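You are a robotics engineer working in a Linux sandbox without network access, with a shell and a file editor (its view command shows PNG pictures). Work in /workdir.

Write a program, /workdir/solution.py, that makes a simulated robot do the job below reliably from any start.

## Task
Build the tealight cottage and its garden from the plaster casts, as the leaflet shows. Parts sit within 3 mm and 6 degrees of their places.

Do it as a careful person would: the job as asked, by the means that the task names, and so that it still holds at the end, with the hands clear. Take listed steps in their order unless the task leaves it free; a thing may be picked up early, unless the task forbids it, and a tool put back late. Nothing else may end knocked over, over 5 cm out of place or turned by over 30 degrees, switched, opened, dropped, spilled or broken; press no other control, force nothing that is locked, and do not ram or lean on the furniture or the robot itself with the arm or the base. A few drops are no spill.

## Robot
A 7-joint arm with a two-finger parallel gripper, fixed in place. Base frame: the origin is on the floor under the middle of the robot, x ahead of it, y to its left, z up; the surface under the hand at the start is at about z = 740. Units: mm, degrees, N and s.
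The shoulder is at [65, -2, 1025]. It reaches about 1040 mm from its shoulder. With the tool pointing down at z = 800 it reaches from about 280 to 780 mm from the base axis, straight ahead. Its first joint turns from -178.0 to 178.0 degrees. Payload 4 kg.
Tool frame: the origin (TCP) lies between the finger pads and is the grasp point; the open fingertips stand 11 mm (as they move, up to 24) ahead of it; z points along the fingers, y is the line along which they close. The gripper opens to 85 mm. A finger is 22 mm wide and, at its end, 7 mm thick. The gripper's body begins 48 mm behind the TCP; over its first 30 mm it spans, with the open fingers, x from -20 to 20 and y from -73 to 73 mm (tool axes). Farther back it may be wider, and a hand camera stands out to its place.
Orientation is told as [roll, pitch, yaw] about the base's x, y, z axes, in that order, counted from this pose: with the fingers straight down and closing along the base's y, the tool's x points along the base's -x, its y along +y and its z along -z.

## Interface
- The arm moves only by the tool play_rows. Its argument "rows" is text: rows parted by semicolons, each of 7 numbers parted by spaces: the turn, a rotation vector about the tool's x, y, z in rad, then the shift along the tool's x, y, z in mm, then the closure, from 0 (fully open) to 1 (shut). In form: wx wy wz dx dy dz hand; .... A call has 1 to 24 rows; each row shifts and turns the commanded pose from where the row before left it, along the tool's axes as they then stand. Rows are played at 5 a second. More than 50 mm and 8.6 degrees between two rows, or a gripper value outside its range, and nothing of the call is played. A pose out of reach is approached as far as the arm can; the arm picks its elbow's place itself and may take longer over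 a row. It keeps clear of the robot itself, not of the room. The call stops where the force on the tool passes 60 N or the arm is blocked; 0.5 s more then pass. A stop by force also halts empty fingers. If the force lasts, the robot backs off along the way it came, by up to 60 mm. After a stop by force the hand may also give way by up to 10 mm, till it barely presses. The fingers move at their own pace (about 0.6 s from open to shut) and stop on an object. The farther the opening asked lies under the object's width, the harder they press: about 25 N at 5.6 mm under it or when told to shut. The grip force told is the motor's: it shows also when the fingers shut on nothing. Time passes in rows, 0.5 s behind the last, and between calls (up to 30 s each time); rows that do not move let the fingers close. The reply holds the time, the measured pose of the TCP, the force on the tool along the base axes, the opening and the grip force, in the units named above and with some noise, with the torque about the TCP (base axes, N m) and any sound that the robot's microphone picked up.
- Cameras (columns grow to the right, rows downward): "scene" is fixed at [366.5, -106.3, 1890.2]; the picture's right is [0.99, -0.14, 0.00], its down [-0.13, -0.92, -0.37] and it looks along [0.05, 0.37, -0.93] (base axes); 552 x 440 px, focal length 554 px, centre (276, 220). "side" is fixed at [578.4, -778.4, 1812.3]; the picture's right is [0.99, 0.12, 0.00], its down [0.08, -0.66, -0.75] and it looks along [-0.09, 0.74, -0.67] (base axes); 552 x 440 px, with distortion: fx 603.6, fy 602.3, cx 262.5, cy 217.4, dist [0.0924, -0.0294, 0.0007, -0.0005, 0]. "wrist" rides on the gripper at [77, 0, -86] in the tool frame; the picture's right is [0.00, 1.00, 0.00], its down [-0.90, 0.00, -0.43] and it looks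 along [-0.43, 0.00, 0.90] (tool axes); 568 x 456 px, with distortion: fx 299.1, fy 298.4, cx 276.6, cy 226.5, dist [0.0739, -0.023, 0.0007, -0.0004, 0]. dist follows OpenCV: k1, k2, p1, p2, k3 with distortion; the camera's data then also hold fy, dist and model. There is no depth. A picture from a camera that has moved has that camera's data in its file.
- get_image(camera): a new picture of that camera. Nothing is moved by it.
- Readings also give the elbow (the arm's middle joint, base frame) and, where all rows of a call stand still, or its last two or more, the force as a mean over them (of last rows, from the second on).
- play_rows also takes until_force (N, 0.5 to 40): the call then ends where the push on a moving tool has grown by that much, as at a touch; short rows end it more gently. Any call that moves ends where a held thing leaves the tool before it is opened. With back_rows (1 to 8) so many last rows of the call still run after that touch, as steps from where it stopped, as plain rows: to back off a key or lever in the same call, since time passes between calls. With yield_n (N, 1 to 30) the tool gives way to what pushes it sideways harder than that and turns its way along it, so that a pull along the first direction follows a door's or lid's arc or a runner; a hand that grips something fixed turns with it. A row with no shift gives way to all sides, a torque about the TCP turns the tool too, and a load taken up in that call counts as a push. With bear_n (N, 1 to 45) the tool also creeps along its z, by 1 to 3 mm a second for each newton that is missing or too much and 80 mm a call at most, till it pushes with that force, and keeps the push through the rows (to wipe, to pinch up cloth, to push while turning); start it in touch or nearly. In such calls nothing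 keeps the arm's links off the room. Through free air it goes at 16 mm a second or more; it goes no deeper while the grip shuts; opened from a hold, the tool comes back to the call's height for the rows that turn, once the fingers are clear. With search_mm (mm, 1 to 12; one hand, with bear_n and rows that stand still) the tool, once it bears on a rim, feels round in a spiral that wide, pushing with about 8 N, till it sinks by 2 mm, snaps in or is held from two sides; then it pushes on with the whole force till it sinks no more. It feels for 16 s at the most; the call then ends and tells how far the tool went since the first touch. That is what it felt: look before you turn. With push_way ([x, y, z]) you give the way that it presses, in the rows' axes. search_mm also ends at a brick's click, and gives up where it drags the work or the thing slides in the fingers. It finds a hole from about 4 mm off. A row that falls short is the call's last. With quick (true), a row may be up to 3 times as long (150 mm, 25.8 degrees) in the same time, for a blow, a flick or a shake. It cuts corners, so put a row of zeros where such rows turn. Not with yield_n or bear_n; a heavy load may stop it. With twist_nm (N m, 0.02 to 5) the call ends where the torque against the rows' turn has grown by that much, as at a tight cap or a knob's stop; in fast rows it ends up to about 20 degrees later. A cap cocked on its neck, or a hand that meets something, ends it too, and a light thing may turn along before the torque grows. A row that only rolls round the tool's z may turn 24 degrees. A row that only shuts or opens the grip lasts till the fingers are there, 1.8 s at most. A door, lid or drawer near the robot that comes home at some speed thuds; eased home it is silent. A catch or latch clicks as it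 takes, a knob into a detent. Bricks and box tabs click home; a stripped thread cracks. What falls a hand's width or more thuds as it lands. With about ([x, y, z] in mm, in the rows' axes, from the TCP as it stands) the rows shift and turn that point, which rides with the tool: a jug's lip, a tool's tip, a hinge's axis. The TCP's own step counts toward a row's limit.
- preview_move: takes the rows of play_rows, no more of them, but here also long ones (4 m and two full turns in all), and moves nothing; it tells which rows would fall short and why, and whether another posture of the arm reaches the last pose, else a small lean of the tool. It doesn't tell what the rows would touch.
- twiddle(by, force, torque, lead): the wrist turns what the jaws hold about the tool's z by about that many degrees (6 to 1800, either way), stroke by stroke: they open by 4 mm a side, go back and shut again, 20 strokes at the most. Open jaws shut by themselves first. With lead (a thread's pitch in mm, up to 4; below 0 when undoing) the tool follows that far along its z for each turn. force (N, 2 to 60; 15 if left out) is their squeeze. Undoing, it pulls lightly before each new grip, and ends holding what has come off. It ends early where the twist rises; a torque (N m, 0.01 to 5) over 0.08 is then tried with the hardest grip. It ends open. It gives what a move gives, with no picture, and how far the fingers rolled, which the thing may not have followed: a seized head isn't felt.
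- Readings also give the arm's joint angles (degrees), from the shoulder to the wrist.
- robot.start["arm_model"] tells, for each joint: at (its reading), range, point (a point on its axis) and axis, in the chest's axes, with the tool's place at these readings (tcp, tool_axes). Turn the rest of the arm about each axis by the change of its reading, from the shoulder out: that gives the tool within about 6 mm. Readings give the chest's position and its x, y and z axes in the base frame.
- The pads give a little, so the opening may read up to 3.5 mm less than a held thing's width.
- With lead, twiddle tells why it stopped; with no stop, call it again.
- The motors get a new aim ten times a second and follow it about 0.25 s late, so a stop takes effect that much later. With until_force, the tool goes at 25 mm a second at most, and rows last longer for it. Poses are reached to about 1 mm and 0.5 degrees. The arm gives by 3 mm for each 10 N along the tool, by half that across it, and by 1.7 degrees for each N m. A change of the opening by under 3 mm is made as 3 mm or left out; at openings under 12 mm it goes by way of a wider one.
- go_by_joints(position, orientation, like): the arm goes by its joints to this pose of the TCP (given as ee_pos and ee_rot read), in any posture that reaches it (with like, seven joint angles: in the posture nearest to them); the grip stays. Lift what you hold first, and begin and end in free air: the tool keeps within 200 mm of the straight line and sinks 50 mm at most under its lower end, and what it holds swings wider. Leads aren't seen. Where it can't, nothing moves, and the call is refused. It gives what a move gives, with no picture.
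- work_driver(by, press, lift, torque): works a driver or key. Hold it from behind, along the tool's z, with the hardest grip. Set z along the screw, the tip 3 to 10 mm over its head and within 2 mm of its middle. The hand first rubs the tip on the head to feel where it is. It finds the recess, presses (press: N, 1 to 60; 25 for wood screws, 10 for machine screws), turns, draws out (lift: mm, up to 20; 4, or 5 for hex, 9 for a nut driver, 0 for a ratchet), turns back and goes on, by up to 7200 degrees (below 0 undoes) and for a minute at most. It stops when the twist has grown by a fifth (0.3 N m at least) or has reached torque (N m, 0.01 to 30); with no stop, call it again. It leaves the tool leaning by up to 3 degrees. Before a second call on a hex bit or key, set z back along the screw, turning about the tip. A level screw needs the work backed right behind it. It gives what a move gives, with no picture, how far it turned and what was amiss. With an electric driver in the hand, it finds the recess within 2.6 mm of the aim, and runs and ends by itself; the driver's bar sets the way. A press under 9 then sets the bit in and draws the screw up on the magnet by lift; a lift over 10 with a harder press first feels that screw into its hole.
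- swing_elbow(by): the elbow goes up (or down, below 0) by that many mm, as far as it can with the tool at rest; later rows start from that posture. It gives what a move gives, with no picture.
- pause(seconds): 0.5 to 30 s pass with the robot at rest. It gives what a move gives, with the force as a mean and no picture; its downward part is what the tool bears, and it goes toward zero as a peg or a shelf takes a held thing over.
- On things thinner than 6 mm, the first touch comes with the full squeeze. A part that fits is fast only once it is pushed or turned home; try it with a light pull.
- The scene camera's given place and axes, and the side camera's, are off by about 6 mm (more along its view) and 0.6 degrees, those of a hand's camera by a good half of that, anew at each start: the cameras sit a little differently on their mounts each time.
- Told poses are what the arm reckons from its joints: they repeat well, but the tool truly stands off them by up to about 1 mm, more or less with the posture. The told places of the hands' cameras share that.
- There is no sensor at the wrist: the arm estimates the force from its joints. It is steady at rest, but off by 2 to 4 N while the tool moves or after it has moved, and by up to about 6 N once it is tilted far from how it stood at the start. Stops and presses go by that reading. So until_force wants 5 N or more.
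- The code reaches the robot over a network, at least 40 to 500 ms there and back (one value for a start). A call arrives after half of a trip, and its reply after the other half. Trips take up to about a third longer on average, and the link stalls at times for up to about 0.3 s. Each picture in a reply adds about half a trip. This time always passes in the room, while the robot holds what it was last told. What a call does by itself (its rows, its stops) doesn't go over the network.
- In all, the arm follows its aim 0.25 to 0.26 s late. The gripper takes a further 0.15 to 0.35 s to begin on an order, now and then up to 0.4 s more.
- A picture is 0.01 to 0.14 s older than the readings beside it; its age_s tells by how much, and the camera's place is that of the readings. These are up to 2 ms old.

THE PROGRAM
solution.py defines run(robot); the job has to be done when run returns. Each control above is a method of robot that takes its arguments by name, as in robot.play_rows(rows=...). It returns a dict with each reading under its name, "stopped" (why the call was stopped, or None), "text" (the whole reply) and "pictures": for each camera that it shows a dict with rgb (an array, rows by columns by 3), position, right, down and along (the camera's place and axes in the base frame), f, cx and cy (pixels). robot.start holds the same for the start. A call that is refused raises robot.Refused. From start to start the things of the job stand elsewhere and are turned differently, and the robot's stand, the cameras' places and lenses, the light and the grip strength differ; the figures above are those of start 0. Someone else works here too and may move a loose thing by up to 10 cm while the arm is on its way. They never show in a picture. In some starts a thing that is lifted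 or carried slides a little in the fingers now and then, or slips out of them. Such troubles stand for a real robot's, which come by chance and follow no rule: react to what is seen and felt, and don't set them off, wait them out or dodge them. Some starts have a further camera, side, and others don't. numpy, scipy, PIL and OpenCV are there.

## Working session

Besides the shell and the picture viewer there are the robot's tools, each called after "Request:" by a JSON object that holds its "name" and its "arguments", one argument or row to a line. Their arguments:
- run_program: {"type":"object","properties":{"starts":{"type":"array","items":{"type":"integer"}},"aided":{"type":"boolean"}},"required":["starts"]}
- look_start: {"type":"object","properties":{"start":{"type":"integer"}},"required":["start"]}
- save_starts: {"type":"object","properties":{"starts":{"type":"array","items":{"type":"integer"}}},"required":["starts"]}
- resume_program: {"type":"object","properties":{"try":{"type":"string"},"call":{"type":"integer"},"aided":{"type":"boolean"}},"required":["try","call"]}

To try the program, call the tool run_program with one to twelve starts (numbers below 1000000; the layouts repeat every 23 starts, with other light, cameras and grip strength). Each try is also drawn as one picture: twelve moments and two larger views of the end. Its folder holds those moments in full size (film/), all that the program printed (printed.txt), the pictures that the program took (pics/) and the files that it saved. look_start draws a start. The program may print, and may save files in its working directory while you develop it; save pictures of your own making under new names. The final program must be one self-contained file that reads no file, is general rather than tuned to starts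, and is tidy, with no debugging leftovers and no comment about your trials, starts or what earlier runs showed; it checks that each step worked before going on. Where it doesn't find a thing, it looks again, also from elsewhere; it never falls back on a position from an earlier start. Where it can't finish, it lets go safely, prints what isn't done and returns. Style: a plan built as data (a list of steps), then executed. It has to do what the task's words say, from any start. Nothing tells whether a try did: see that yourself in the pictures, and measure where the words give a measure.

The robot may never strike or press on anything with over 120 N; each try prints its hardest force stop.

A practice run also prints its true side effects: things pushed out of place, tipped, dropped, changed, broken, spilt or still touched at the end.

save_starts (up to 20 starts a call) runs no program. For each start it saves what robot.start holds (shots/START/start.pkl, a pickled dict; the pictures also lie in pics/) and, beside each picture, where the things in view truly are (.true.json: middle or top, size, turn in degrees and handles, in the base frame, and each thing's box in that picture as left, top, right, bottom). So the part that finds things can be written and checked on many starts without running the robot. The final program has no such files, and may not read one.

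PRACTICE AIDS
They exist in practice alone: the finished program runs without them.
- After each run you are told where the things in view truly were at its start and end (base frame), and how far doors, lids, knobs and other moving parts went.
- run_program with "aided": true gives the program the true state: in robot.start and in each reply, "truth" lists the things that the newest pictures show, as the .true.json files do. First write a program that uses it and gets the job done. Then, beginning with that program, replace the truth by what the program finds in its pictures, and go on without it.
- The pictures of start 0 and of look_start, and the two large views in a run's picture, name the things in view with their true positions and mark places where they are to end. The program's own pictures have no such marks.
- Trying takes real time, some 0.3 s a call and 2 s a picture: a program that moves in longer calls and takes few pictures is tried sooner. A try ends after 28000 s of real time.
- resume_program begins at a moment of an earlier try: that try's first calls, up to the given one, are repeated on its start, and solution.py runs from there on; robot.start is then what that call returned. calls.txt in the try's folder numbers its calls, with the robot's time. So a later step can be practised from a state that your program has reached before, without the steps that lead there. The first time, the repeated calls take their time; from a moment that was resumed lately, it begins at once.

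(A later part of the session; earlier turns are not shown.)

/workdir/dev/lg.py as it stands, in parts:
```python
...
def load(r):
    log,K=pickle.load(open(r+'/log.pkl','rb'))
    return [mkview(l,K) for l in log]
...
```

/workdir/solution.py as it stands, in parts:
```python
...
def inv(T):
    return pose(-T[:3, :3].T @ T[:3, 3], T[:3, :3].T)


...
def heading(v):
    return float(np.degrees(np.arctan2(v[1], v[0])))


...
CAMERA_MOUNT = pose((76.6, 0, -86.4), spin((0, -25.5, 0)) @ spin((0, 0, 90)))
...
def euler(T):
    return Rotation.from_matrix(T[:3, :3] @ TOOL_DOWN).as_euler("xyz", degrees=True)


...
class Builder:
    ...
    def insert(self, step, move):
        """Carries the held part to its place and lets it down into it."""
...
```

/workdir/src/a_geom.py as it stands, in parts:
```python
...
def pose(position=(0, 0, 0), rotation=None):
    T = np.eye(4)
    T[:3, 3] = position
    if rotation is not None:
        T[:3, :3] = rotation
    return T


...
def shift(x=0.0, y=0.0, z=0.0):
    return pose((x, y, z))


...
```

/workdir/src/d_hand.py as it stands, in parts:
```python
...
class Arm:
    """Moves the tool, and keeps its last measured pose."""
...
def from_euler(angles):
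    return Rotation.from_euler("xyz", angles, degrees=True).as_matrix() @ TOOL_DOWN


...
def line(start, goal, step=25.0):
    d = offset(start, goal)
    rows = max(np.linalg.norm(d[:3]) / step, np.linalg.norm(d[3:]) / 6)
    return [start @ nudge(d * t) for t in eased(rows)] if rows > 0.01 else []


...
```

```bash
cd /workdir; cat src/e_find.py src/f_plan.py
```

```text
# ---------------------------------------------------------------- finding things on the table

CELL = 2.0
TINT_SPREAD = np.array([0.25, 0.15, 0.5])
LEAFLET_PROFILE = [(-3, 0), (125, 265), (300, 265), (300, 0)]


class Thing:
    """Something in the room: one of the kit's kinds, or clutter (kind None) that only has to be avoided."""

    def __init__(self, kind, T, shape=None):
        self.kind, self.T, self.shape = kind, T, shape or kind.shape

    @property
    def centre(self):
        return apply(self.T, self.shape.centre)

    @property
    def body(self):
        return self.shape, self.T


def tints(rgb):
    """Per pixel, on log scales: blue against red, green against both, and brightness."""
    r, g, b = np.log(cv2.GaussianBlur(rgb.astype(np.float32), (0, 0), 0.7) + 6).transpose(2, 0, 1)
    return np.dstack([b - r, g - (r + b) / 2, (r + g + b) / 3])


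def table_tint(views):
    """The colour of the table top, which is the bluest large area in the pictures."""
    values = np.vstack([tints(view.rgb)[::4, ::4].reshape(-1, 3) for view in views])
    return np.median(values[values[:, 0] > np.percentile(values[:, 0], 92) - 0.12], axis=0)


def is_table(tint):
    """For tints taken relative to the table's."""
    return np.hypot(np.minimum(tint[..., 0], tint[..., 0] / 2), 1.3 * tint[..., 1]) < 0.165


def without_specks(mask, least):
    _, labels, stats, _ = cv2.connectedComponentsWithStats(mask.astype(np.uint8), connectivity=4)
    return mask & (stats[:, cv2.CC_STAT_AREA] >= least)[labels]


def cast_on_table(eye, points):
    """Where the lines from an eye through points meet the table."""
    return eye[:2] + (points[:, :2] - eye[:2]) * (eye[2] - TABLE) / np.maximum(eye[2] - points[:, 2:], 20)


def paint(image, outlines, value):
    for outline in outlines:
        hull = cv2.convexHull(np.clip(outline, -4000, 4000).astype(np.float32))
        cv2.fillConvexPoly(image, np.round(hull * 8).astype(np.int32), value, shift=3)
    return image


def hand_mask(view):
    shape, tool = view.screens[0]
    mask = paint(np.zeros(view.rgb.shape[:2], np.uint8), [view.project(apply(tool, s.points)) for s in shape.solids], 1)
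    return cv2.dilate(mask, np.ones((15, 15))) > 0


class Chart:
    """Pictures laid flat on the table. In each layer, 1 is covered by something, -1 bare and 0 unknown."""

    def __init__(self, views, table):
        reach = np.vstack([view.eye[:2] + 1.1 * (view.eye[2] - TABLE) * np.array([[-1], [1]]) for view in views])
        self.origin = reach.min(0)
        cells = np.stack(np.meshgrid(*(np.arange(a, b, CELL) for a, b in zip(self.origin, reach.max(0)))), axis=-1)
        points = np.dstack([cells, np.full(cells.shape[:2], TABLE)])
        self.eyes, self.layers, self.tints = [view.eye for view in views], [], []
        for view in views:
            pixels = view.project(points)
            tint = view.sample(tints(view.rgb) - table.astype(np.float32), pixels)
            seen = view.within(pixels, 2) & (view.sample(hand_mask(view).astype(np.uint8), pixels) == 0)
            bare = without_specks(seen & is_table(tint), 300 / CELL ** 2)
            tint[..., 2] -= np.median(tint[bare, 2]) if bare.any() else 0
            self.layers.append(np.where(bare, -1, seen).astype(np.int8))
            self.tints.append(tint.astype(np.float16))
        self.bare = (np.array(self.layers) < 0).any(axis=0)
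        self.top = cv2.convexHull(np.argwhere(cv2.erode(self.bare.astype(np.uint8), np.ones((7, 7))))[:, ::-1])[:, 0]
        inside = paint(np.zeros(self.bare.shape, np.uint8), [self.top], 1)
        for layer in self.layers:
            layer *= inside.astype(np.int8)

    def cells(self, xy):
        return (np.asarray(xy)[..., :2] - self.origin) / CELL

    def shadow(self, k, shape, T):
        return [self.cells(cast_on_table(self.eyes[k], apply(T, s.points))) for s in shape.material]

    def explain(self, thing):
        """Takes a thing's outline out of each layer."""
        for k, layer in enumerate(self.layers):
            mask = paint(np.zeros(layer.shape, np.uint8), self.shadow(k, *thing.body), 1)
            layer[(cv2.dilate(mask, np.ones((5, 5))) > 0) & (layer > 0)] = 0
        foot = paint(np.zeros(self.bare.shape, np.uint8), [self.cells(apply(thing.T, thing.shape.corners))], 1)
        self.bare |= cv2.dilate(foot, np.ones((5, 5))) > 0

    def blobs(self):
        """The patches of table that no picture shows bare, the largest first, as lists of cells."""
        covered = ((np.array(self.layers) > 0).any(axis=0) & ~self.bare).astype(np.uint8)
        count, labels = cv2.connectedComponents(cv2.morphologyEx(covered, cv2.MORPH_OPEN, np.ones((3, 3))), connectivity=4)
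        cells = np.argwhere(labels)
        found = [cells[labels[tuple(cells.T)] == k][:, ::-1] for k in range(1, count)]
        return sorted((b for b in found if len(b) * CELL ** 2 > 90), key=len, reverse=True)

    def tint_of(self, blob):
        x, y = blob.T
        return np.median(np.vstack([t[y, x][layer[y, x] > 0] for t, layer in zip(self.tints, self.layers)]).astype(float), axis=0)

    def match(self, blob, shape, T):
        """Slides a posed shape over a blob: how well its outline agrees at best (-1 to 1), and its pose there."""
        low, high = blob.min(0), blob.max(0)
        middle = (low + high) // 2
        play = np.maximum((high - low - np.ptp(apply(T, shape.corners)[:, :2], axis=0) / CELL) // 2, 0).astype(int) + 4
        T = shift(*(self.origin + middle * CELL), TABLE) @ T
        agreed = known = 0.0
        for k, layer in enumerate(self.layers):
            if layer[blob[:, 1], blob[:, 0]].mean() > 0.3:
                outlines = self.shadow(k, shape, T)
                corner = np.floor(np.vstack(outlines).min(0)).astype(int) - 4
                size = np.ceil(np.vstack(outlines).max(0)).astype(int) + 5 - corner
                inner = paint(np.zeros(size[::-1], np.uint8), [o - corner for o in outlines], 1)
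                outer = cv2.dilate(inner, np.ones((7, 7))).astype(np.float32)
                window = cv2.warpAffine(layer.astype(np.int16), np.c_[np.eye(2), play - corner].astype(float),
                                        tuple(map(int, size + 2 * play)), flags=cv2.INTER_NEAREST).astype(np.float32)
                agreed = agreed + cv2.matchTemplate(window, 2 * inner - outer, cv2.TM_CCORR)
                known = known + cv2.matchTemplate(0.85 * np.abs(window) + 0.15, outer, cv2.TM_CCORR)
        if np.isscalar(known):
            return -1.0, T
        y, x = np.unravel_index(np.argmax(agreed / known), known.shape)
        return float((agreed / known)[y, x]), shift(*(CELL * (np.array([x, y]) - play))) @ T

    def recognise(self, blob, kind):
        """How well a blob reads as a thing of this kind, and the thing."""
        odd = 0.04 * (((self.tint_of(blob) - kind.tint) / TINT_SPREAD) ** 2).sum()
        angle = cv2.minAreaRect(blob)[2]
        merit, best = 0.0, None
        for n, rest in enumerate(kind.rests):
            foot = cv2.contourArea(cv2.convexHull(apply(rest, kind.shape.corners)[:, :2].astype(np.float32)))
            if odd < 0.35 and 0.2 * foot < len(blob) * CELL ** 2 < 2 * foot + 6000:
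                yaws = [0] if kind.turns is ROUND and abs(rest[2, 2]) > 0.99 else range(0, 360 if n else 180, 15)
                for yaw in yaws:
                    score, T = self.match(blob, kind.shape, turn(z=angle + yaw) @ rest)
                    if score - odd - 0.08 * (n > 0) > merit:
                        merit, best = score - odd - 0.08 * (n > 0), Thing(kind, T)
        return merit, best

    def find(self, wanted):
        """Finds things of the wanted kinds (listed as often as they occur), the surest first."""
        wanted, found = list(wanted), []
        for _ in range(2):
            readings = [(*self.recognise(blob, kind), n) for n, blob in enumerate(self.blobs()) for kind in set(wanted)]
            taken = set()
            for merit, thing, n in sorted(readings, key=lambda r: -r[0]):
                if merit > 0.55 and n not in taken and thing.kind in wanted:
                    taken.add(n)
                    wanted.remove(thing.kind)
                    found.append(thing)
                    self.explain(thing)
            if not taken:
                break
        return found

    def clutter(self, robot):
        """Whatever else covers the table, as bodies to keep clear of. A very large patch is the leaflet."""
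        things = []
        for blob in self.blobs():
            foot = self.origin + CELL * cv2.approxPolyDP(cv2.convexHull(blob), 1.5, True)[:, 0]
            if len(blob) * CELL ** 2 > 45000:
                sides = [(a, b) for a, b in zip(foot, np.roll(foot, -1, axis=0)) if np.linalg.norm(b - a) > 250]
                a, b = min(sides or [(foot[0], foot[len(foot) // 2])], key=lambda s: np.linalg.norm((s[0] + s[1]) / 2 - robot[:2]))
                away = unit([a[1] - b[1], b[0] - a[0]])
                away *= np.sign(away @ (foot.mean(0) - a))
                points = [np.r_[end + back * away, z] for end in (a, b) for back, z in LEAFLET_PROFILE]
            else:
                points = [np.r_[corner + grow, z] for corner in foot for z in (0, 70) for grow in ((2, 0), (0, 2), (-2, -2))]
            things.append(Thing(None, shift(z=TABLE), Shape([Solid(points)])))
        return things


def locate(kind, T, views, sigmas, others=(), reaches=(6, 4, 2.5, 2, 2), axes=None):
    """Refines a pose by edges. The sigmas hold for motions in `axes`, by default upright at the thing's middle."""
    frame = shift(*apply(T, kind.shape.centre)) if axes is None else axes
    local = inv(frame) @ T
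    fit = fit_edges(lambda d: [(view, view.T, kind.shape, frame @ nudge(d) @ local, others) for view in views], sigmas, reaches=reaches)
    return fit.support, frame @ nudge(fit.values) @ local


def redness(thing, views, others):
    """How red a wall is where a door would be."""
    values = [0.0]
    for view in views:
        eye = apply(inv(thing.T), view.eye)
        points = apply(thing.T, [(x, 3.5 * np.sign(eye[1]), z) for x in (-4, 0, 4) for z in range(13, 32, 3)])
        pixels = view.project(points)
        shown = view.within(pixels, 3) & (abs(unit(eye)[1]) > 0.2)
        for shape, T in list(others) + view.screens:
            shown &= ~shape.hides(apply(inv(T), view.eye), apply(inv(T), points))
        values += list(-view.sample(tints(view.rgb), pixels)[shown, 1])
    return np.median(values)


def racked_parts(rack, views):
    """The parts that stand in the rack."""
    found = {}
    for n in list(range(len(SLOTS))) * 2:
        found.pop(n, None)
        place, others = rack.T @ SLOTS[n], [t.body for t in (rack, *found.values())]
        fits = [(*locate(kind, place, views, [4, 0.7, 0, 0, 0, 0.7], others, (6, 3, 2), axes=place), kind)
                for kind in (FENCE, SIDE_WALL, WINDOW_WALL)]
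        support, T, kind = max(fits, key=lambda fit: fit[0])
        trace("slot", n, kind.name, np.round([f[0] for f in fits], 2))
        if support > 0.55:
            found[n] = Thing(kind, T)
    for thing in found.values():
        if thing.kind is WINDOW_WALL and redness(thing, views, [t.body for t in (rack, *found.values()) if t is not thing]) > 0.04:
            thing.kind = DOOR_WALL
    return list(found.values())


def calibrate(far, near, guess):
    """Fits the base and the hand camera's mount together. Returns (support, base pose, camera correction)."""
    results = []
    for T in (guess, guess @ BASE.twins[0]):
        def scenes(views):
            return lambda d: [(view, view.told @ nudge(d[6:]), BASE.shape, T @ nudge(d[:6]), ()) for view in views]
        sigmas = [8, 8, 0, 0, 0, 4, 4, 4, 4, 0.4, 0.4, 0.4]
        fit = fit_edges(scenes(far), sigmas, reaches=(10, 7, 4))
        fit = fit_edges(scenes(far + near), sigmas, fit.values, reaches=(8, 6, 4, 3))
        fit = fit_edges(scenes(near), sigmas, fit.values, reaches=(3, 2, 2))
        results.append((fit.support, T @ nudge(fit.values[:6]), nudge(fit.values[6:])))
    return max(results, key=lambda r: r[0])
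# ---------------------------------------------------------------- choosing grasps and ways

LEAST_GAP, EASY_GAP, TRAVEL_GAP = 1.0, 6.0, 12.0
JAW_PLAY = 12
STILL = np.zeros(3)
TABLE_TOP = Thing(None, np.eye(4), Shape([box(4000, 4000, (0, TABLE))]))


def blocks(shape, T):
    return [(apply(T, s.points), s.planes[:, :3] @ T[:3, :3].T, s.ways @ T[:3, :3].T) for s in shape.material]


def separation(a, b, sweep, enough):
    """At least how far apart two convex blocks stay while the first one is swept along."""
    def along(axes):
        pa, pb, moved = a[0] @ axes.T, b[0] @ axes.T, axes @ sweep
        return np.maximum(pb.min(0) - pa.max(0) - np.maximum(moved, 0), pa.min(0) + np.minimum(moved, 0) - pb.max(0)).max()

    apart = along(np.vstack([a[1], b[1]]))
    if apart < enough:
        axes = np.cross(np.vstack([a[2], unit(sweep)])[:, None], np.vstack([a[2], b[2]])).reshape(-1, 3)
        apart = max(apart, along(unit(np.vstack([axes, b[0].mean(0) - a[0].mean(0)]))))
    return apart


class Room:
    """Things that a moving body has to keep clear of."""

    def __init__(self, things):
        self.things = things
        self.blocks = [block for thing in things for block in blocks(*thing.body)]
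        self.low = np.array([block[0].min(0) for block in self.blocks])
        self.high = np.array([block[0].max(0) for block in self.blocks])

    def gap(self, shape, T, sweep=STILL, enough=EASY_GAP):
        least = enough
        for block in blocks(shape, T):
            low, high = block[0].min(0) + np.minimum(sweep, 0), block[0].max(0) + np.maximum(sweep, 0)
            for k in np.flatnonzero(((self.low < high + least) & (self.high > low - least)).all(axis=1)):
                least = min(least, separation(block, self.blocks[k], sweep, least))
                if least < LEAST_GAP:
                    return least
        return least

    @cached_property
    def feet(self):
        """The things' outlines as seen from above."""
        return [cv2.convexHull(apply(t.T, t.shape.corners)[:, :2].astype(np.float32)) for t in self.things if t is not TABLE_TOP]

    def hides(self, eye, point):
        return any(t.shape.hides(apply(inv(t.T), eye), apply(inv(t.T), [point]))[0] for t in self.things)


class Grasp:
    """The tool's pose in a part's frame, the part's width there, and the middle of the contact (tool frame)."""

    def __init__(self, kind, tool, width, contact, cost=0.0):
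        self.kind, self.tool, self.width, self.contact, self.cost = kind, tool, width, contact, cost
        self.opening = int(min(width + JAW_PLAY, WIDEST))

    @cached_property
    def fits(self):
        """Whether the hand gets round the part without touching it."""
        part = Room([Thing(self.kind, np.eye(4))])
        return all(part.gap(hand_shape(o), self.tool, -80 * self.tool[:3, 2], 2.0) >= LEAST_GAP
                   for o in (self.opening, int(self.width + 4)))


@lru_cache(maxsize=None)
def grasps(kind):
    """Many ways to lay the pads on a part; those with a small or lopsided contact cost more."""
    found = []
    for grip in kind.grips:
        if grip.width > WIDEST - 6:
            continue
        closing, plane = np.eye(3)[grip.axis], np.delete(np.eye(3), grip.axis, axis=0)
        face, pad, family = np.float32(grip.face), pad_outline(grip.width), []
        for angle, (rank, spot), deep, aside in itertools.product(
                np.radians(np.arange(0, 360, 10)), enumerate(grip.spots), (1, 2.5, 4, 5.5, 7.5, 10, 14), (0, -4, 4, -8, 8)):
            ahead, across = np.array([np.sin(angle), np.cos(angle)]), np.array([np.cos(angle), -np.sin(angle)])
            origin = spot + ahead * (deep - fingertips(grip.width)) + across * aside
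            area, overlap = cv2.intersectConvexConvex(np.float32(origin + pad @ [across, ahead]), face)
            if area > 10:
                family.append((min(area, 380), origin, ahead @ plane, overlap.reshape(-1, 2).mean(0),
                               0.25 * rank + 0.02 * abs(aside) + 0.01 * abs(deep - 9)))
        most = max(member[0] for member in family)
        for (area, origin, z, middle, cost), side in itertools.product(family, (1, -1)):
            if area > 0.3 * most:
                tool = pose(origin @ plane, np.array([np.cross(side * closing, z), side * closing, z]).T)
                found.append(Grasp(kind, tool, grip.width, apply(inv(tool), middle @ plane),
                                   grip.cost + cost + 3 * (1 - area / most) ** 1.5))
    return found


class Station:
    """Where a part is taken or left: its poses there (any will do), the way it is drawn out, and what stands around.

    The tool may lean by about `easy_lean` degrees before that costs much.
    """

    def __init__(self, arm, room, poses, lift, easy_lean):
        self.arm, self.room, self.poses, self.lift, self.easy_lean = arm, room, np.array(poses), lift, easy_lean

    def estimate(self, tools):
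        """Costs by reach and lean alone, for each of some grasps (rows) and each of the poses (columns)."""
        T = self.poses[None] @ tools[:, None]
        leaning = np.degrees(np.arccos(np.clip(-T[..., 2, 2], -1, 1)))
        cost = self.arm.strain(T) + (leaning / self.easy_lean) ** 2
        return np.where((leaning < 62) & (self.arm.posture(shift(*self.lift) @ T)[0] > 5), cost, np.inf)

    def choose(self, grasp, estimates, limit=np.inf):
        """The cheapest pose at which the hand has room with this grasp, and its cost."""
        best = (limit, None)
        for k in np.argsort(estimates):
            if estimates[k] >= best[0]:
                break
            T = self.poses[k] @ grasp.tool
            gap = self.room.gap(hand_shape(int(grasp.width)), T, self.lift)
            if gap >= LEAST_GAP:
                gap = self.room.gap(hand_shape(grasp.opening), T, -70 * T[:3, 2], gap)
            if gap >= LEAST_GAP:
                blind = self.room.hides((T @ CAMERA_MOUNT)[:3, 3], apply(self.poses[k], grasp.kind.shape.centre) + 0.2 * self.lift)
                cost = estimates[k] + 1.2 * (1 - gap / EASY_GAP) ** 2 + 1.5 * blind
                if cost < best[0]:
                    best = (cost, self.poses[k])
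        return best

    def suit(self, grasp):
        return self.choose(grasp, self.estimate(grasp.tool[None])[0])


Move = namedtuple("Move", "cost grasp source target")


def best_move(kind, source, target, limit):
    """The cheapest grasp that serves at both stations, or None if all cost more than the limit."""
    options = grasps(kind)
    tools = np.array([grasp.tool for grasp in options])
    here, there = source.estimate(tools), target.estimate(tools)
    bounds = here.min(1) + there.min(1) + [grasp.cost for grasp in options]
    best = None
    for n in np.argsort(bounds):
        grasp = options[n]
        if bounds[n] >= limit - 0.1:
            break
        if grasp.fits:
            end_cost, end = target.choose(grasp, there[n], limit - grasp.cost - here[n].min())
            start_cost, start = source.choose(grasp, here[n], limit - grasp.cost - end_cost) if end is not None else (0, None)
            if start is not None:
                limit = grasp.cost + start_cost + end_cost
                best = Move(limit, grasp, start, end)
    return best


def clear_way(path, bodies, room, margin):
    """Whether bodies that ride on the tool keep a margin all along a path."""
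    return all(room.gap(shape, a @ T, b[:3, 3] - a[:3, 3], margin) >= margin
               for a, b in zip(path, path[1:] + path[-1:]) for shape, T in bodies)


def route(arm, goal, bodies, room, pace):
    """The lowest way from the tool's pose to a goal: up, round the robot, and down."""
    start = arm.pose
    for level in min(start[2, 3], goal[2, 3]) + np.r_[0:120:20, 120:400:35]:
        a, b = (arm.within_reach(shift(z=level - T[2, 3]) @ T) if level > T[2, 3] else T for T in (start, goal))
        arc = [arm.within_reach(T) for T in arm.arc(a, b, arm.roll, pace)]
        if clear_way([a] + arc, bodies, room, TRAVEL_GAP):
            return line(start, a, 30 * pace) + arc + line(arc[-1], goal, 30 * pace)
    raise Trouble("there is no clear way")
```

```bash
cd /workdir; cat src/g_build.py; cat dev/t_debug.py dev/build.py dev/tr.sh dev/sh.py
```

```text
# ---------------------------------------------------------------- building

SURVEY_HEIGHT = 1050.0
GATE = 1.5
TOUCH = 6.0
EASY_MOVE, HARDEST_MOVE, REGRASP_COST = 3.0, 9.0, 1.5


class Builder:
    """Keeps track of what stands where, and carries out the steps of the plan."""

    def __init__(self, robot):
        self.robot, self.arm = robot, Arm(robot)
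        self.base = self.rack = self.table = self.outline = None
        self.loose, self.clutter = [], []
        self.built = {}
        self.held = self.grasp = None

    # What stands where. Built parts are kept in the base's frame and the held part in the tool's.

    def standing(self):
        return {step.name: Thing(step.kind, self.base.T @ T) for step, T in self.built.items()}

    def things(self, without=None):
        fixed = [thing for thing in (self.base, self.rack) if thing]
        return [t for t in fixed + list(self.standing().values()) + self.loose + self.clutter if t is not without]

    def room(self, without=None):
        return Room([TABLE_TOP] + self.things(without))

    def bodies(self, views, without=None):
        """What may hide edges in these pictures."""
        carried = [(self.held.shape, views[-1].tool @ self.held.T)] if self.held and without is not self.held else []
        return carried + [t.body for t in self.things(without) if t.kind and not (without and np.allclose(t.T, without.T))]

    def riders(self):
        return [(hand_shape(int(self.arm.opening)), np.eye(4))] + ([self.held.body] if self.held else [])

    # Getting about and looking

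    def travel(self, goal):
        self.arm.move(route(self.arm, goal, self.riders(), self.room(), 0.6 if self.held else 1.0), rest=2)

    def look_at(self, point, distance, earlier=()):
        """Takes a picture of a point, from a direction unlike those of the earlier pictures."""
        arm, room, options = self.arm, self.room(), []
        azimuth, now = heading(point - arm.shoulder), arm.polar(arm.pose, arm.roll)[5]
        for side, tilt, twist in itertools.product((0, -20, 20), range(-60, 11, 10), range(-135, 136, 45)):
            T = arm.from_polar([azimuth, 0, 0, side, tilt, twist])
            sight = (T @ CAMERA_MOUNT)[:3, :3] @ unit([0, -0.1, 1])
            T = shift(*(point - distance * sight - (T @ CAMERA_MOUNT)[:3, 3])) @ T
            slant = np.degrees(np.arccos(-sight[2]))
            alike = sum(np.exp(-(np.linalg.norm(sight - unit(point - view.eye)) / 0.45) ** 2) for view in earlier)
            options.append((arm.strain(T) + ((slant - 20) / 18) ** 2 + 3 * alike + abs(side) / 60 + abs(twist - now) / 250, T))
        for cost, T in sorted(options, key=lambda option: option[0]):
            if np.isfinite(cost) and clear_way([T], self.riders(), room, TRAVEL_GAP) and not room.hides((T @ CAMERA_MOUNT)[:3, 3], point + 60 * UP):
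                self.travel(T)
                return arm.look()
        raise Trouble("there is no place to look from")

    def look_round(self, point, distance, count):
        views = []
        for _ in range(count):
            views.append(self.look_at(point, distance, views))
        return views

    def sweep(self, rings):
        """Pictures from above the whole table, taken along rings round the robot."""
        arm, views = self.arm, []
        arm.move(line(arm.pose, arm.within_reach(pose(np.r_[arm.pose[:2, 3], SURVEY_HEIGHT], arm.pose[:3, :3]))))
        for radius, step in rings:
            stops = [arm.from_polar([azimuth, radius, SURVEY_HEIGHT, 0, -25.5, 0]) for azimuth in range(-150, 151, step)]
            stops = [T for T in stops if cv2.pointPolygonTest(self.outline, (T @ CAMERA_MOUNT)[:2, 3].tolist(), True) > -90]
            if stops and np.linalg.norm((stops[-1] - arm.pose)[:3, 3]) < np.linalg.norm((stops[0] - arm.pose)[:3, 3]):
                stops.reverse()
            for T in stops:
                arm.move(arm.arc(arm.pose, T, arm.roll), rest=2)
                views.append(arm.look())
        return views

    def survey(self):
        """Finds the base, calibrates the hand camera on it, and lists all else on the table."""
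        scene = View(self.robot.start["pictures"]["scene"])
        top = is_table(tints(scene.rgb) - table_tint([scene]))
        top = without_specks(cv2.morphologyEx(top.astype(np.uint8), cv2.MORPH_OPEN, np.ones((5, 5))) > 0, 1500)
        self.outline = cv2.convexHull(scene.on_level(np.argwhere(top)[::5, ::-1], TABLE)[:, :2].astype(np.float32))
        views = self.sweep([(350, 30), (640, 20)])
        self.table = table_tint(views)
        chart = Chart(views, self.table)
        found = chart.find([BASE])
        if not found:
            raise Trouble("the base was not found")
        self.base, self.clutter = found[0], chart.clutter(self.arm.shoulder)
        azimuth, radius = self.arm.polar(self.base.T)[:2]
        near = []
        for tilt, twist in [(0, -135), (0, -45), (0, 45), (0, 135), (-25, 0)]:
            self.travel(self.arm.from_polar([azimuth, min(radius, 640), TABLE + 130, 0, tilt, twist]))
            near.append(self.arm.look())
        support, self.base.T, self.arm.correction = calibrate(views, near, self.base.T)
        trace("calibrated", round(support, 2), offset(np.eye(4), self.arm.correction).round(2))
        if support < 0.75:
            raise Trouble("the base is not where it seemed to be")
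        for view in views:
            view.T = view.told @ self.arm.correction
        self.take_stock(views)

    def needed(self):
        return [step.kind for step in PLAN if step not in self.built]

    def take_stock(self, views):
        chart = Chart(views, self.table)
        for thing in [self.base, *self.standing().values()]:
            chart.explain(thing)
        self.rack, self.loose = next(iter(chart.find([RACK])), None), []
        if self.rack:
            close = self.look_round(self.rack.centre + 20 * UP, 270, 3)
            self.rack.T = locate(RACK, self.rack.T, close, [5, 5, 0, 0, 0, 4], reaches=(10, 6, 4, 2, 2))[1]
            self.loose = racked_parts(self.rack, close)
        wanted = self.needed()
        for thing in self.loose:
            chart.explain(thing)
            if thing.kind in wanted:
                wanted.remove(thing.kind)
        self.loose += chart.find(wanted)
        self.clutter = chart.clutter(self.arm.shoulder)
        trace("stock", [(t.kind.name, *t.centre[:2].round()) for t in self.loose])

    def pin_down(self, thing, views):
        """Refines a loose part's pose; where poses look alike from afar, it takes the one that fits best."""
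        kind, others = thing.kind, self.bodies(views, thing)
        middle = shift(*kind.shape.centre)
        guesses = [thing.T] + [thing.T @ middle @ twin @ inv(middle) for twin in kind.twins]
        guesses = [shift(z=apply(thing.T, kind.shape.corners)[:, 2].min() - apply(T, kind.shape.corners)[:, 2].min()) @ T for T in guesses]
        about = shift(*thing.centre)
        step = np.degrees(3.5 / np.linalg.norm((apply(thing.T, kind.shape.corners) - thing.centre)[:, :2], axis=1).max())
        yaws = [0] if len(views) > 1 or kind.turns is ROUND and lean(thing.T) < 1 else step * np.arange(-2, 3)
        for reaches in ((7, 4, 2.5, 2), (14, 10, 7, 4, 2.5, 2)):
            fits = [locate(kind, about @ turn(z=yaw) @ inv(about) @ T, views, [5, 5, 0.2, 0.1, 0.1, 8], others, reaches)
                    for T in guesses for yaw in yaws]
            support, T = max(fits, key=lambda fit: fit[0])
            trace("pin", kind.name, np.reshape([f[0] for f in fits], (len(guesses), -1)).max(1), offset(thing.T, T).round(1), show=(views[-1], kind.shape, T, others))
            if support > 0.6:
                thing.T = T
                return
        raise Lost(thing)

    # Choosing what to do

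    def source(self, thing, room):
        poses = [thing.T @ turn(z=angle) for angle in thing.kind.turns]
        return Station(self.arm, room, poses, 40 * UP, 45)

    def target(self, step, room):
        place = self.base.T @ step.place
        return Station(self.arm, room, [place @ turn(z=angle) for angle in step.kind.turns], (step.depth + 15) * place[:3, 2], 25)

    def free_spot(self, thing, room):
        """A bare spot on the table within easy reach, as near to a thing as may be."""
        azimuth, options = self.arm.polar(thing.T)[0], []
        for turned, radius in itertools.product(range(-90, 91, 4), range(380, 641, 20)):
            spot = self.arm.from_polar([azimuth + turned, radius, TABLE, 0, 0, 0])[:3, 3]
            free = min([cv2.pointPolygonTest(self.outline, spot[:2].tolist(), True)]
                       + [-cv2.pointPolygonTest(foot, spot[:2].tolist(), True) for foot in room.feet])
            short = max(thing.shape.radius + 55 - free, 0)
            options.append((short / 10 + np.linalg.norm(spot - thing.centre) / 250 + abs(radius - 520) / 150, tuple(spot)))
        return shift(*min(options)[1])

    def next_move(self, thing, step):
        """A move straight to the part's place, or else one to a spot where it can be grasped better."""
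        kind, room = thing.kind, self.room(thing)
        source, target = self.source(thing, room), self.target(step, room)
        direct = best_move(kind, source, target, HARDEST_MOVE)
        best = (direct.cost if direct else 2 * HARDEST_MOVE, direct, True)
        if best[0] > EASY_MOVE:
            spot = self.free_spot(thing, room)
            for yaw in range(0, 360, 360 if kind.turns is ROUND else 45):
                bench = self.source(Thing(kind, spot @ turn(z=yaw)), room)
                onward = best_move(kind, bench, target, min(best[0] - REGRASP_COST, HARDEST_MOVE))
                first = onward and best_move(kind, source, bench, min(best[0] - REGRASP_COST - onward.cost, HARDEST_MOVE))
                if first:
                    best = (first.cost + onward.cost + REGRASP_COST, first, False)
        return best

    # Taking and setting

    def hover(self, thing, tool):
        """The tool drawn back from a grasp till it is above the part."""
        rise = apply(thing.T, thing.shape.corners)[:, 2].max() + 12 - apply(tool, hand_shape(40).corners)[:, 2].min()
        return self.arm.within_reach(tool @ shift(z=-max(rise / -tool[2, 2], 35)))

    def take(self, thing, step):
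        """Looks closely at a part, grasps and lifts it. Returns the move that it was grasped for."""
        arm, views = self.arm, []
        for _ in range(4):
            _, move, final = self.next_move(thing, step)
            if not move:
                raise Trouble("no grasp suits it")
            above = self.hover(thing, move.source @ move.grasp.tool)
            if views and np.linalg.norm(offset(arm.pose, above)) < 14:
                break
            if abs(arm.opening - move.grasp.opening) > 3:
                arm.jaws(move.grasp.opening)
            self.travel(above)
            views.append(arm.look())
            self.pin_down(thing, views)
        grasp, thing.T = move.grasp, move.source
        trace("grasp", final, round(move.cost, 1), grasp.width, "lean", round(180 - lean(thing.T @ grasp.tool)), round(180 - lean(move.target @ grasp.tool)))
        if abs(arm.opening - grasp.opening) > 3:
            arm.jaws(grasp.opening)
        tool = thing.T @ grasp.tool
        arm.move(line(arm.pose, self.hover(thing, tool)), rest=0)
        arm.move(line(arm.pose, tool, 5), until_force=TOUCH + 3)
        if np.linalg.norm(offset(tool, arm.pose)[:3]) > 0.8:
            arm.move([arm.nearest(tool, [grasp.contact], [1], tool[:3, 2])])
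        views.append(arm.look())
        support, T = locate(thing.kind, thing.T, views[-1:], [1, 1, 0.2, 0.1, 0.1, 1], self.bodies(views, thing), (4, 2.5, 2))
        trace("between", round(support, 2), offset(thing.T, T).round(2), offset(tool, arm.pose).round(2), show=(views[-1], thing.shape, T, ()))
        if support < 0.4:
            raise Lost(thing)
        inside = inv(arm.pose) @ T
        arm.jaws(0)
        trace("opening", arm.opening, arm.force)
        if abs(arm.opening + 1 - grasp.width) > 4:
            raise Trouble("the fingers did not close on it as expected")
        slip = offset(np.eye(4), inside @ grasp.tool) * (1, 0, 1, 0, 1, 0)
        self.loose.remove(thing)
        self.held, self.grasp = Thing(thing.kind, nudge(slip) @ inv(grasp.tool)), grasp
        arm.move(line(arm.pose, shift(z=30) @ arm.pose, 10), rest=2)
        self.check_hold(arm.look())
        return move, final

    def check_hold(self, view):
        """Measures how the part sits between the fingers, and returns its pose in the tool's frame."""
        held, others = self.held, self.bodies([view], self.held)
        axes, before = view.tool @ shift(*self.grasp.contact), view.tool @ held.T
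        support, T = locate(held.kind, before, [view], [0.3, 0.3, 0.15, 0.3, 0.2, 0.3], others, (4, 2.5, 2, 2), axes)
        wide = locate(held.kind, before, [view], [3, 0.3, 3, 0.3, 5, 0.5], others, (10, 6, 4, 2.5, 2, 2), axes)
        points = view.edges_of(held.shape, before, others)[0]
        moved = np.linalg.norm(view.project(apply(wide[1], points)) - view.project(apply(before, points)), axis=1).mean()
        trace("hold", round(support, 2), offset(axes, T @ inv(before) @ axes), round(wide[0], 2), offset(axes, wide[1] @ inv(before) @ axes), "px %.1f" % moved, show=(view, held.shape, T, others))
        if wide[0] > support + 0.08 and moved > 1.6:
            support, T = wide
            held.T = inv(view.tool) @ T
        if support < 0.4:
            raise Trouble("the part is not in the hand as expected")
        return inv(view.tool) @ T

    def find_base(self, views):
        support, T = locate(BASE, self.base.T, views, [2, 2, 0.7, 0.15, 0.15, 1], self.bodies(views, self.base), (6, 3, 2, 2))
        trace("base", round(support, 2), offset(self.base.T, T).round(2))
        if support < 0.5:
            raise Lost(self.base)
        self.base.T = T

    def sight(self, step, turned):
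        """Looks at the held part and its place. Returns the tool's pose that seats it."""
        view = self.arm.look()
        hold = self.check_hold(view)
        self.find_base([view])
        place = self.base.T @ step.place
        if step.guides:
            tops, moves = [], []
            for name in step.guides:
                guide = self.standing()[name]
                support, T = locate(guide.kind, guide.T, [view], [0.4, 0.4, 0.1, 0.2, 0.2, 0.7], self.bodies([view], guide), (3, 2, 2))
                top = (0, 0, guide.shape.corners[:, 2].max() - 7)
                nominal = apply(self.base.T @ STEPS[name].place, top)
                tops.append(nominal)
                moves.append((apply(T, top) - nominal) * (1, 1, 0))
                trace("guide", name, round(support, 2), (moves[-1] @ self.base.T[:3, :3]).round(2), show=(view, guide.shape, T, self.bodies([view], guide)))
            between = tops[-1] - tops[0]
            yaw = wrap(heading(between + moves[-1] - moves[0]) - heading(between))
            place = shift(*np.mean(moves, axis=0)) @ pose(place[:3, 3], spin((0, 0, yaw)) @ place[:3, :3])
        return place @ turned @ inv(hold)

    def insert(self, step, move):
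        """Carries the held part to its place and lets it down into it."""
        arm, way = self.arm, (self.base.T @ step.place)[:3, 2]
        turned = inv(self.base.T @ step.place) @ move.target
        self.travel(shift(*way * (step.depth + 15)) @ move.target @ inv(self.held.T))
        corners = step.kind.shape.corners
        low, high = corners[corners[:, 2] < 1].min(0), corners[corners[:, 2] < 1].max(0)
        outline = [(x, y, z) for z in (0, step.depth) for x in (low[0], high[0]) for y in (low[1], high[1])]
        weights = np.repeat([1, 0.15], 4)
        for attempt in range(8):
            for looks in range(6):
                seat, points = self.sight(step, turned), apply(self.held.T, outline)
                gate = shift(*way * (step.depth + GATE)) @ seat
                miss = (apply(arm.pose, points[:4]) - apply(gate, points[:4])).mean(0)
                trace("miss", (miss @ self.base.T[:3, :3]).round(2), offset(gate, arm.pose)[3:].round(2), "stray %.2f" % stray(arm.pose, gate, points, weights, way))
                aim = arm.nearest(gate, points, weights, way)
                now, best = (stray(T, gate, points, weights, way) for T in (arm.pose, aim))
                if abs(miss @ way) < 1.1 and now < max(best + 0.06, 0.2 + 0.03 * looks):
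                    break
                arm.move(line(arm.pose, shift(*way * 2) @ aim, 6) + [shift(*way) @ aim, aim], rest=2)
            start, left = arm.pose, (arm.pose[:3, 3] - seat[:3, 3]) @ way
            depths = np.r_[np.arange(1, min(left, 4.3), 1.0), np.arange(6, left, 4), left]
            stopped = arm.play([shift(*-way * depth) @ start for depth in depths], rest=1, until_force=TOUCH)
            miss = (apply(arm.pose, points[:4]) - apply(seat, points[:4])).mean(0)
            trace("pressed", stopped, arm.force, miss @ self.base.T[:3, :3], "depth", step.depth)
            if miss @ way < 1.5:
                return
            arm.move(line(arm.pose, shift(*way * (step.depth + GATE + 2 - miss @ way)) @ arm.pose, 6), rest=2)
        raise Trouble("it does not go in")

    def set_down(self, target):
        """Stands the held part on the table."""
        arm = self.arm
        self.travel(shift(z=20) @ target @ inv(self.held.T))
        self.check_hold(arm.look())
        tool = target @ inv(self.held.T)
        arm.move(line(arm.pose, shift(z=4) @ tool, 6))
        arm.play([shift(z=z) @ tool for z in np.arange(3, -1.1, -0.7)], rest=1, until_force=TOUCH)
        self.loose.append(self.let_go())

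    def let_go(self):
        """Opens the hand and draws it back. Returns the part where it was left."""
        arm = self.arm
        thing = Thing(self.held.kind, arm.pose @ self.held.T)
        arm.jaws(self.grasp.opening)
        self.held = None
        arm.move(line(arm.pose, self.hover(thing, arm.pose), 15), rest=2)
        return thing

    def verify(self, step, views):
        """Whether a part shows in its place."""
        place = Thing(step.kind, self.base.T @ step.place)
        support, T = locate(step.kind, place.T, views, [1.5, 1.5, 1.5, 1.5, 1.5, 2], self.bodies(views, place), (5, 3, 2, 2))
        miss = offset(place.T, T)
        trace("verify", step.name, round(support, 2), miss.round(2), show=(views[-1], place.shape, T, self.bodies(views, place)))
        return support > 0.45 and np.linalg.norm(miss[:3]) < 2.5 and np.linalg.norm(miss[3:]) < 5

    def carry_out(self, step):
        for _ in range(4):
            options = [(self.next_move(thing, step)[0], n) for n, thing in enumerate(self.loose) if thing.kind is step.kind]
            if not options:
                raise Trouble("no such part was found")
            move, final = self.take(self.loose[min(options)[1]], step)
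            if final:
                self.insert(step, move)
                self.let_go()
                views = [self.arm.look()]
                self.built[step] = step.place
                self.find_base(views)
                if not self.verify(step, views):
                    raise Trouble("it does not sit in its place")
                return
            self.set_down(move.target)
        raise Trouble("no grasp suits it")


class Lost(Trouble):
    """A thing is not where it was last seen."""

    def __init__(self, thing):
        super().__init__(f"the {thing.kind.name} is not where it was")
        self.thing = thing


def run(robot):
    builder = Builder(robot)
    builder.survey()
    for step in PLAN:
        trace("STEP", step.name)
        builder.carry_out(step)
def _debug():
    import pickle,time,traceback
    global trace,run
    np.set_printoptions(precision=2,suppress=True,linewidth=200,legacy='1.25')
    log=[];lines=[];shows=[];state={}
    look=Arm.look
    def mylook(self):
        v=look(self);v.index=len(log);log.append(('v',v.rgb,v.told,v.opening));state['arm']=self;return v
    Arm.look=mylook
    def trace(*w,show=None):
        tag=''
        if show:
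            v,shape,T,others=show;tag='[%d/%d] '%(len(shows),v.index)
            shows.append((v.index,v.edges_of(shape,T,others)[1],str(w[0]),T))
        lines.append(tag+' '.join(str(x) for x in w))
    real=run
    def run(robot):
        t0=time.process_time()
        try: real(robot)
        except Exception:
            lines.append(traceback.format_exc());print('\n'.join(lines[-4:])[-1500:])
        open('trace.txt','w').write('\n'.join(lines)+'\ncpu %.0f\n'%(time.process_time()-t0))
        pickle.dump((log,{k:v for k,v in robot.start['pictures']['wrist'].items() if k!='rgb'}),open('log.pkl','wb'))
        pickle.dump((shows,state['arm'].correction),open('shows.pkl','wb'))
_debug()
import glob,sys
fs=sorted(glob.glob('/workdir/src/*.py'))
txt='\n\n'.join(open(f).read().rstrip()+'\n' for f in fs)
if len(sys.argv)>1: txt+='\n\n'+open(sys.argv[1]).read()
open('/workdir/solution.py','w').write(txt)
#!/bin/bash
cat /workdir/runs/$1*/trace.txt | sed 's/stopped in row/row/; s/: the force on the tool changed by as much as was asked; the commanded pose now lies on the row.s line, as far along as the tool got//; s/  */ /g; s/\[ /[/g; s/ \]/]/g'
# python3 dev/sh.py run ncols scale idx...   (idx: show index, or vN for a whole view)
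import sys,pickle,glob,cv2,numpy as np
r=glob.glob('/workdir/runs/%s*'%sys.argv[1])[0];n=int(sys.argv[2]);size=float(sys.argv[3])
log,K=pickle.load(open(r+'/log.pkl','rb'));shows,corr=pickle.load(open(r+'/shows.pkl','rb'))
ims=[]
for a in sys.argv[4:]:
    vi,P,name=(int(a[1:]),np.zeros((0,2)),'') if a[0]=='v' else shows[int(a.rstrip('n'))][:3]
    im=np.clip((log[vi][1][:,:,::-1]/255.)**0.7*255,0,255).astype('uint8')
    lo,hi=(np.maximum(P.min(0)-22,0).astype(int),np.minimum(P.max(0)+22,(568,456)).astype(int)) if len(P) else (np.array([0,0]),np.array([568,456]))
    sc=size/max(hi-lo)
    im=cv2.resize(im[lo[1]:hi[1],lo[0]:hi[0]],None,fx=sc,fy=sc,interpolation=cv2.INTER_CUBIC)
    if a[-1]!='n':
        for u in ((P-lo+0.5)*sc-0.5): cv2.circle(im,(int(round(u[0]*16)),int(round(u[1]*16))),16,(0,0,255),-1,cv2.LINE_AA,4)
    cv2.putText(im,a+' '+name,(3,14),0,0.5,(0,255,255),1);ims.append(im)
rows=[]
for i in range(0,len(ims),n):
    q=ims[i:i+n];h=max(x.shape[0] for x in q);rows.append(np.hstack([cv2.copyMakeBorder(x,0,h-x.shape[0],0,2,0) for x in q]))
w=max(x.shape[1] for x in rows)
cv2.imwrite('/workdir/view/a.png',np.vstack([cv2.copyMakeBorder(x,0,2,0,w-x.shape[1],0) for x in rows]))
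```

```bash
cd /workdir; dev/tr.sh 012 | tail -40; ls runs/012_start0 runs/012_start0/film; tail -12 runs/012_start0/calls.txt | cut -c1-400
```

```text
miss [-0.69 0.02 0.49] [0.35 0.36 0.17] stray 0.70
[163/123] hold 0.89 [-0.13 -0.18 -0.06 -0.02 -0.1 0.54] 0.9 [0.01 -0.18 -0.38 -0.01 -0.03 0.6] px 1.3
base 0.98 [-0.06 0.13 0.08 0.02 0.03 -0.01]
[164/123] guide left gable 0.88 [-0.14 -0.33 -0.]
[165/123] guide right gable 0.93 [0.27 -0. -0.]
miss [0.5 -0.09 -0.88] [0.11 -1.45 0.19] stray 0.52
[166/124] hold 0.91 [-0.13 -0.16 -0.06 -0.01 -0.09 0.52] 0.91 [0.03 -0.17 -0.46 -0.01 0.02 0.61] px 1.3
base 0.97 [0.09 0.13 0.14 -0.01 0. -0.]
[167/124] guide left gable 0.88 [-0.14 -0.35 -0.]
[168/124] guide right gable 0.92 [0.29 0.02 -0.]
miss [-0.06 -0.13 0.01] [0.24 -0.45 0.19] stray 0.26
pressed None [-1.2 1.2 3.6] [0.11 -0.4 1.01] depth 22.3
base 0.97 [-0.13 -0.25 0.15 -0.01 0.01 -0.03]
[169/125] verify ridge 0.87 [-0.05 -0.44 1.01 -0.04 0.32 0.02]
STEP back slab
[170/126] pin slab [0.78 0.95] [0.1 -1. -0.1 0. 0. -179.9]
[171/127] pin slab [0.95 0.77] [0.1 0. -0. 0. 0. -0.]
grasp False 0.9 22 lean 10 10
[172/128] between 0.93 [-0.06 -0.16 0.08 0.01 0.02 -0.02] [0.24 0.12 0.24 -0.12 -0.25 -0.25]
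opening 22.0 [-1.2 0.3 2.3]
[173/129] hold 0.92 [0.06 -0.21 -0.01 0.19 0.05 0.3] 0.92 [0.08 -0.18 -0.05 0.23 0.32 0.36] px 0.6
[174/130] hold 0.87 [0.12 -0.24 -0.02 0.18 0.01 0.33] 0.89 [0.14 -0.2 -0.05 0.24 0.07 0.39] px 0.6
Traceback (most recent call last):
 File "solution.py", line 1499, in run
 try: real(robot)
 ~~~~^^^^^^^
 File "solution.py", line 1478, in run
 builder.carry_out(step)
 ~~~~~~~~~~~~~~~~~^^^^^^
 File "solution.py", line 1461, in carry_out
 self.set_down(move.target)
 ~~~~~~~~~~~~~^^^^^^^^^^^^^
 File "solution.py", line 1425, in set_down
 arm.move(line(arm.pose, shift(z=4) @ tool, 6))
 ~~~~~~~~^^^^^^^^^^^^^^^^^^^^^^^^^^^^^^^^^^^^^^
 File "solution.py", line 656, in move
 raise Trouble(f"the arm stopped: {stopped}")
<run_path>.Trouble: the arm stopped: fell short

cpu 43
runs/012_start0:
calls.txt
film
film.png
log.pkl
pics
printed.txt
shows.pkl
solution.py
trace.txt

runs/012_start0/film:
00_0s.png
01_24s.png
02_50s.png
03_96s.png
04_122s.png
05_155s.png
06_199s.png
07_252s.png
08_314s.png
09_413s.png
10_511s.png
11_631s.png
365 616.0 s play_rows
366 616.1 s get_image
367 617.2 s play_rows
368 620.2 s play_rows
369 620.3 s get_image
370 621.5 s play_rows
371 622.4 s play_rows
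372 624.6 s play_rows
373 624.7 s get_image
374 629.2 s play_rows
375 629.2 s get_image
376 631.3 s play_rows
```

```bash
cd /workdir; cat > /tmp/a.py <<'E'
import pickle,numpy as np,sys
sys.path.insert(0,'/workdir')
import importlib.util
exec(open('/workdir/solution.py').read().split('def _debug')[0])
np.set_printoptions(precision=2,suppress=True,linewidth=200)
log,K=pickle.load(open('runs/012_start0/log.pkl','rb'));shows,c=pickle.load(open('runs/012_start0/shows.pkl','rb'))
for i in range(125,131):
    T=log[i][2]@inv(CAMERA_MOUNT);print(i,T[:3,3],euler(T))
for s in shows[170:]: print(s[2],s[3][:3,3],heading(s[3][:,0]))
E
python3 /tmp/a.py
```

```text
125 [420.24 264.36 910.92] [  -0.34   -0.16 -106.22]
126 [783.95  45.51 805.44] [   0.02   30.09 -137.65]
127 [795.91  55.98 809.99] [  -0.09   10.02 -137.74]
128 [800.22  59.66 775.18] [   0.12    9.75 -137.4 ]
129 [800.24  59.33 804.49] [   0.14    9.74 -137.39]
130 [695.33  73.68 795.67] [ -0.12   9.66 -90.  ]
pin [800.96  60.7  739.95] -47.63874879616653
pin [801.06  60.62 739.93] -47.64578854963702
between [800.9   60.56 740.  ] -47.66958766661654
hold [800.99  60.24 769.34] -47.68292952841998
hold [694.98  74.86 760.54] -0.27336939939007293
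```

View /workdir/runs/012_start0/film/11_631s.png

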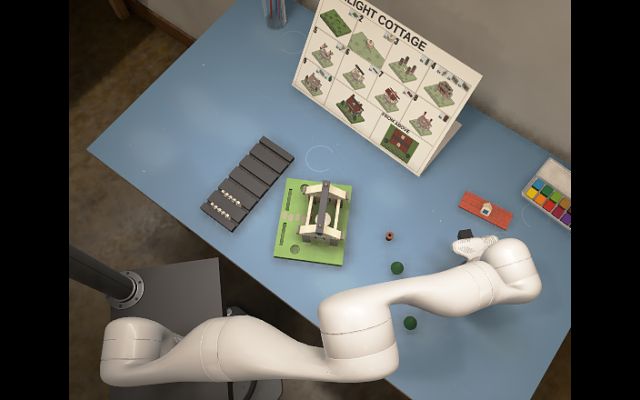

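```bash
cd /workdir; cat > dev/t_x.py <<'E'
def run(robot):
    np.set_printoptions(precision=2,suppress=True,linewidth=200)
    print(robot.start['text'])
    print({k:v for k,v in robot.start.items() if k not in('pictures','text')})
    r=robot.pause(seconds=0.5); print(r['text'])
    P=pose(r['ee_pos'],from_euler(r['ee_rot']))
    class A: closure=1.0
    rows=Arm.rows(A,P,line(P,shift(z=-16)@P,6))
    print(rows)
    print(robot.preview_move(rows=rows)['text'])
    r=robot.play_rows(rows=rows); print(r['text'])
E
python3 dev/build.py dev/t_x.py
```

```text
(no output)
```

Request:
{"name": "resume_program", "arguments": {
  "try": "012_start0",
  "call": 375
}}

```text
start 0: the program ran to its end; ended at 632 s after 3 calls; force stops 0; side effects: ct roof0 is still touched; picture: runs/013_start0/film.png
truly, at the start (base frame, mm): garden base middle [398.0, 271.0, 748.0], turned -106.0 degrees; battery tealight middle [620.0, 233.0, 757.0], turned -88.0 degrees; corner post middle [326.0, 112.0, 776.0], turned -40.0 degrees; corner post middle [250.0, 188.0, 776.0], turned 152.0 degrees; corner post middle [526.0, 398.0, 776.0], turned -84.0 degrees; corner post middle [74.0, 480.0, 776.0], turned 148.0 degrees; picket fence middle [180.0, 322.0, 764.0], turned -45.0 degrees; picket fence middle [209.0, 350.0, 764.0], turned -45.0 degrees; side wall middle [237.0, 378.0, 776.0], turned -45.0 degrees; side wall middle [265.0, 407.0, 776.0], turned -45.0 degrees; door wall middle [293.0, 435.0, 776.0], turned -45.0 degrees; window wall middle [322.0, 463.0, 776.0], turned -45.0 degrees; cottage gable middle [-9.0, 564.0, 770.0], turned -60.0 degrees; roof slab middle [801.0, 61.0, 754.0], turned -47.0 degrees; chimney pot middle [569.0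, 205.0, 752.0], turned -111.0 degrees; potted fir middle [576.0, 1.0, 769.0], turned -29.0 degrees
truly, at the end (base frame, mm): garden base middle [398.0, 271.0, 748.0], turned -106.0 degrees; battery tealight middle [420.0, 265.0, 767.0], turned 75.0 degrees; corner post middle [464.0, 301.0, 783.0], turned 164.0 degrees; corner post middle [437.0, 209.0, 783.0], turned 74.0 degrees; corner post middle [375.0, 227.0, 783.0], turned -16.0 degrees; corner post middle [402.0, 319.0, 783.0], turned -106.0 degrees; picket fence middle [180.0, 322.0, 764.0], turned -45.0 degrees; picket fence middle [209.0, 350.0, 764.0], turned -45.0 degrees; side wall middle [406.0, 219.0, 784.0], turned -17.0 degrees; side wall middle [433.0, 310.0, 784.0], turned 163.0 degrees; door wall middle [389.0, 273.0, 784.0], turned 73.0 degrees; window wall middle [450.0, 255.0, 784.0], turned 74.0 degrees; cottage gable middle [406.0, 218.0, 842.0], turned -106.0 degrees; roof slab middle [697.0, 77.0, 772.0], turned 0.0 degrees; chimney pot middle [569.0, 205.0, 752.0], turned -111.0 degrees; potted fir middle [576.0, 1.0, 769.0], turned -29.0 degrees
taken
{'stopped': None, 'clock': 629.2, 'ee_pos': [695.2, 73.5, 795.8], 'ee_rot': [-0.1, 9.7, -90.0], 'ft_force': [0.2, 0.9, 0.5], 'ft_torque': [-0.16, -0.13, -0.11], 'opening': 22.0, 'finger_force': 25.1, 'joint angles': [-7.3, 60.4, -22.3, 58.9, 10.9, 62.5, 81.0], 'elbow': [420.9, -51.9, 1234.9], 'chest position': [0.1, 0.1, 1024.8], 'chest axes': [[1.0, 0.0, 0.0], [0.0, 1.0, 0.0], [0.0, 0.0, 1.0]], 'taken': '', 'arm_model': {'at': [72.85, 19.12, -5.35, 84.11, 1.74, 76.93, 101.66], 'range': [[-175.0, 175.0], [-126.0, 126.0], [-175.0, 175.0], [2.0, 145.0], [-175.0, 175.0], [-117.0, 117.0], [-175.0, 175.0]], 'point': [[60.0, 0.0, -128.4],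 [65.1, -1.6, 0.0], [91.5, 62.4, 198.8], [105.6, 129.5, 397.7], [140.5, 329.6, 350.6], [161.3, 430.7, 326.5], [160.9, 430.6, 159.0]], 'axis': [[0.0, 0.0, 1.0], [-0.9555, 0.2949, 0.0], [-0.0966, -0.313, -0.9448], [-0.9773, 0.2095, 0.0305], [-0.1973, -0.9536, 0.2274], [-0.9792, 0.2029, 0.001], [0.0012, 0.001, 1.0]], 'slides': [False, False, False, False, False, False, False], 'tcp': [160.7, 430.4, 17.0], 'tool_axes': [[-1.0, 0.0008, 0.0013], [0.0007, 1.0, -0.001], [-0.0012, -0.001, -1.0]]}}
clock: 630.4
ee_pos: [695.2, 73.5, 795.8]
ee_rot: [-0.1, 9.6, -90.0]
ft_force: [0.2, 0.9, 0.5]
mean force: [0.21, 0.89, 0.56]
ft_torque: [-0.15, -0.13, -0.12]
opening: 22.0
finger_force: 24.7
joint angles: [-7.3, 60.4, -22.3, 58.9, 10.9, 62.5, 81.0]
elbow: [420.9, -51.9, 1234.9]
chest position: [0.1, 0.1, 1024.8]
chest axes: [[1.0, 0.0, 0.0], [0.0, 1.0, 0.0], [0.0, 0.0, 1.0]]
0.000 0.000 0.000 -0.3 0.0 1.5 1.000;0.000 0.000 0.000 -0.6 0.0 3.6 1.000;0.000 0.000 0.000 -0.8 0.0 5.1 1.000;0.000 0.000 0.000 -0.6 0.0 3.3 1.000;0.000 0.000 0.000 -0.3 0.0 1.8 1.000;0.000 0.000 0.000 -0.1 0.0 0.5 1.000
every row is in reach
clock: 632.2
ee_pos: [696.8, 75.4, 793.0]
ee_rot: [0.7, 9.4, -89.9]
ft_force: [-6.7, 1.6, 17.5]
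ft_torque: [-0.34, -0.43, -0.14]
opening: 22.0
finger_force: 24.4
joint angles: [-7.1, 60.3, -22.1, 59.7, 11.2, 61.0, 80.6]
elbow: [421.0, -51.2, 1235.0]
joints allow a turn about the tool's z of: [290.0, -110.0]
chest position: [-0.4, 0.1, 1024.8]
chest axes: [[1.0, 0.0, 0.0005], [0.0, 1.0, 0.0], [-0.0005, 0.0, 1.0]]
```

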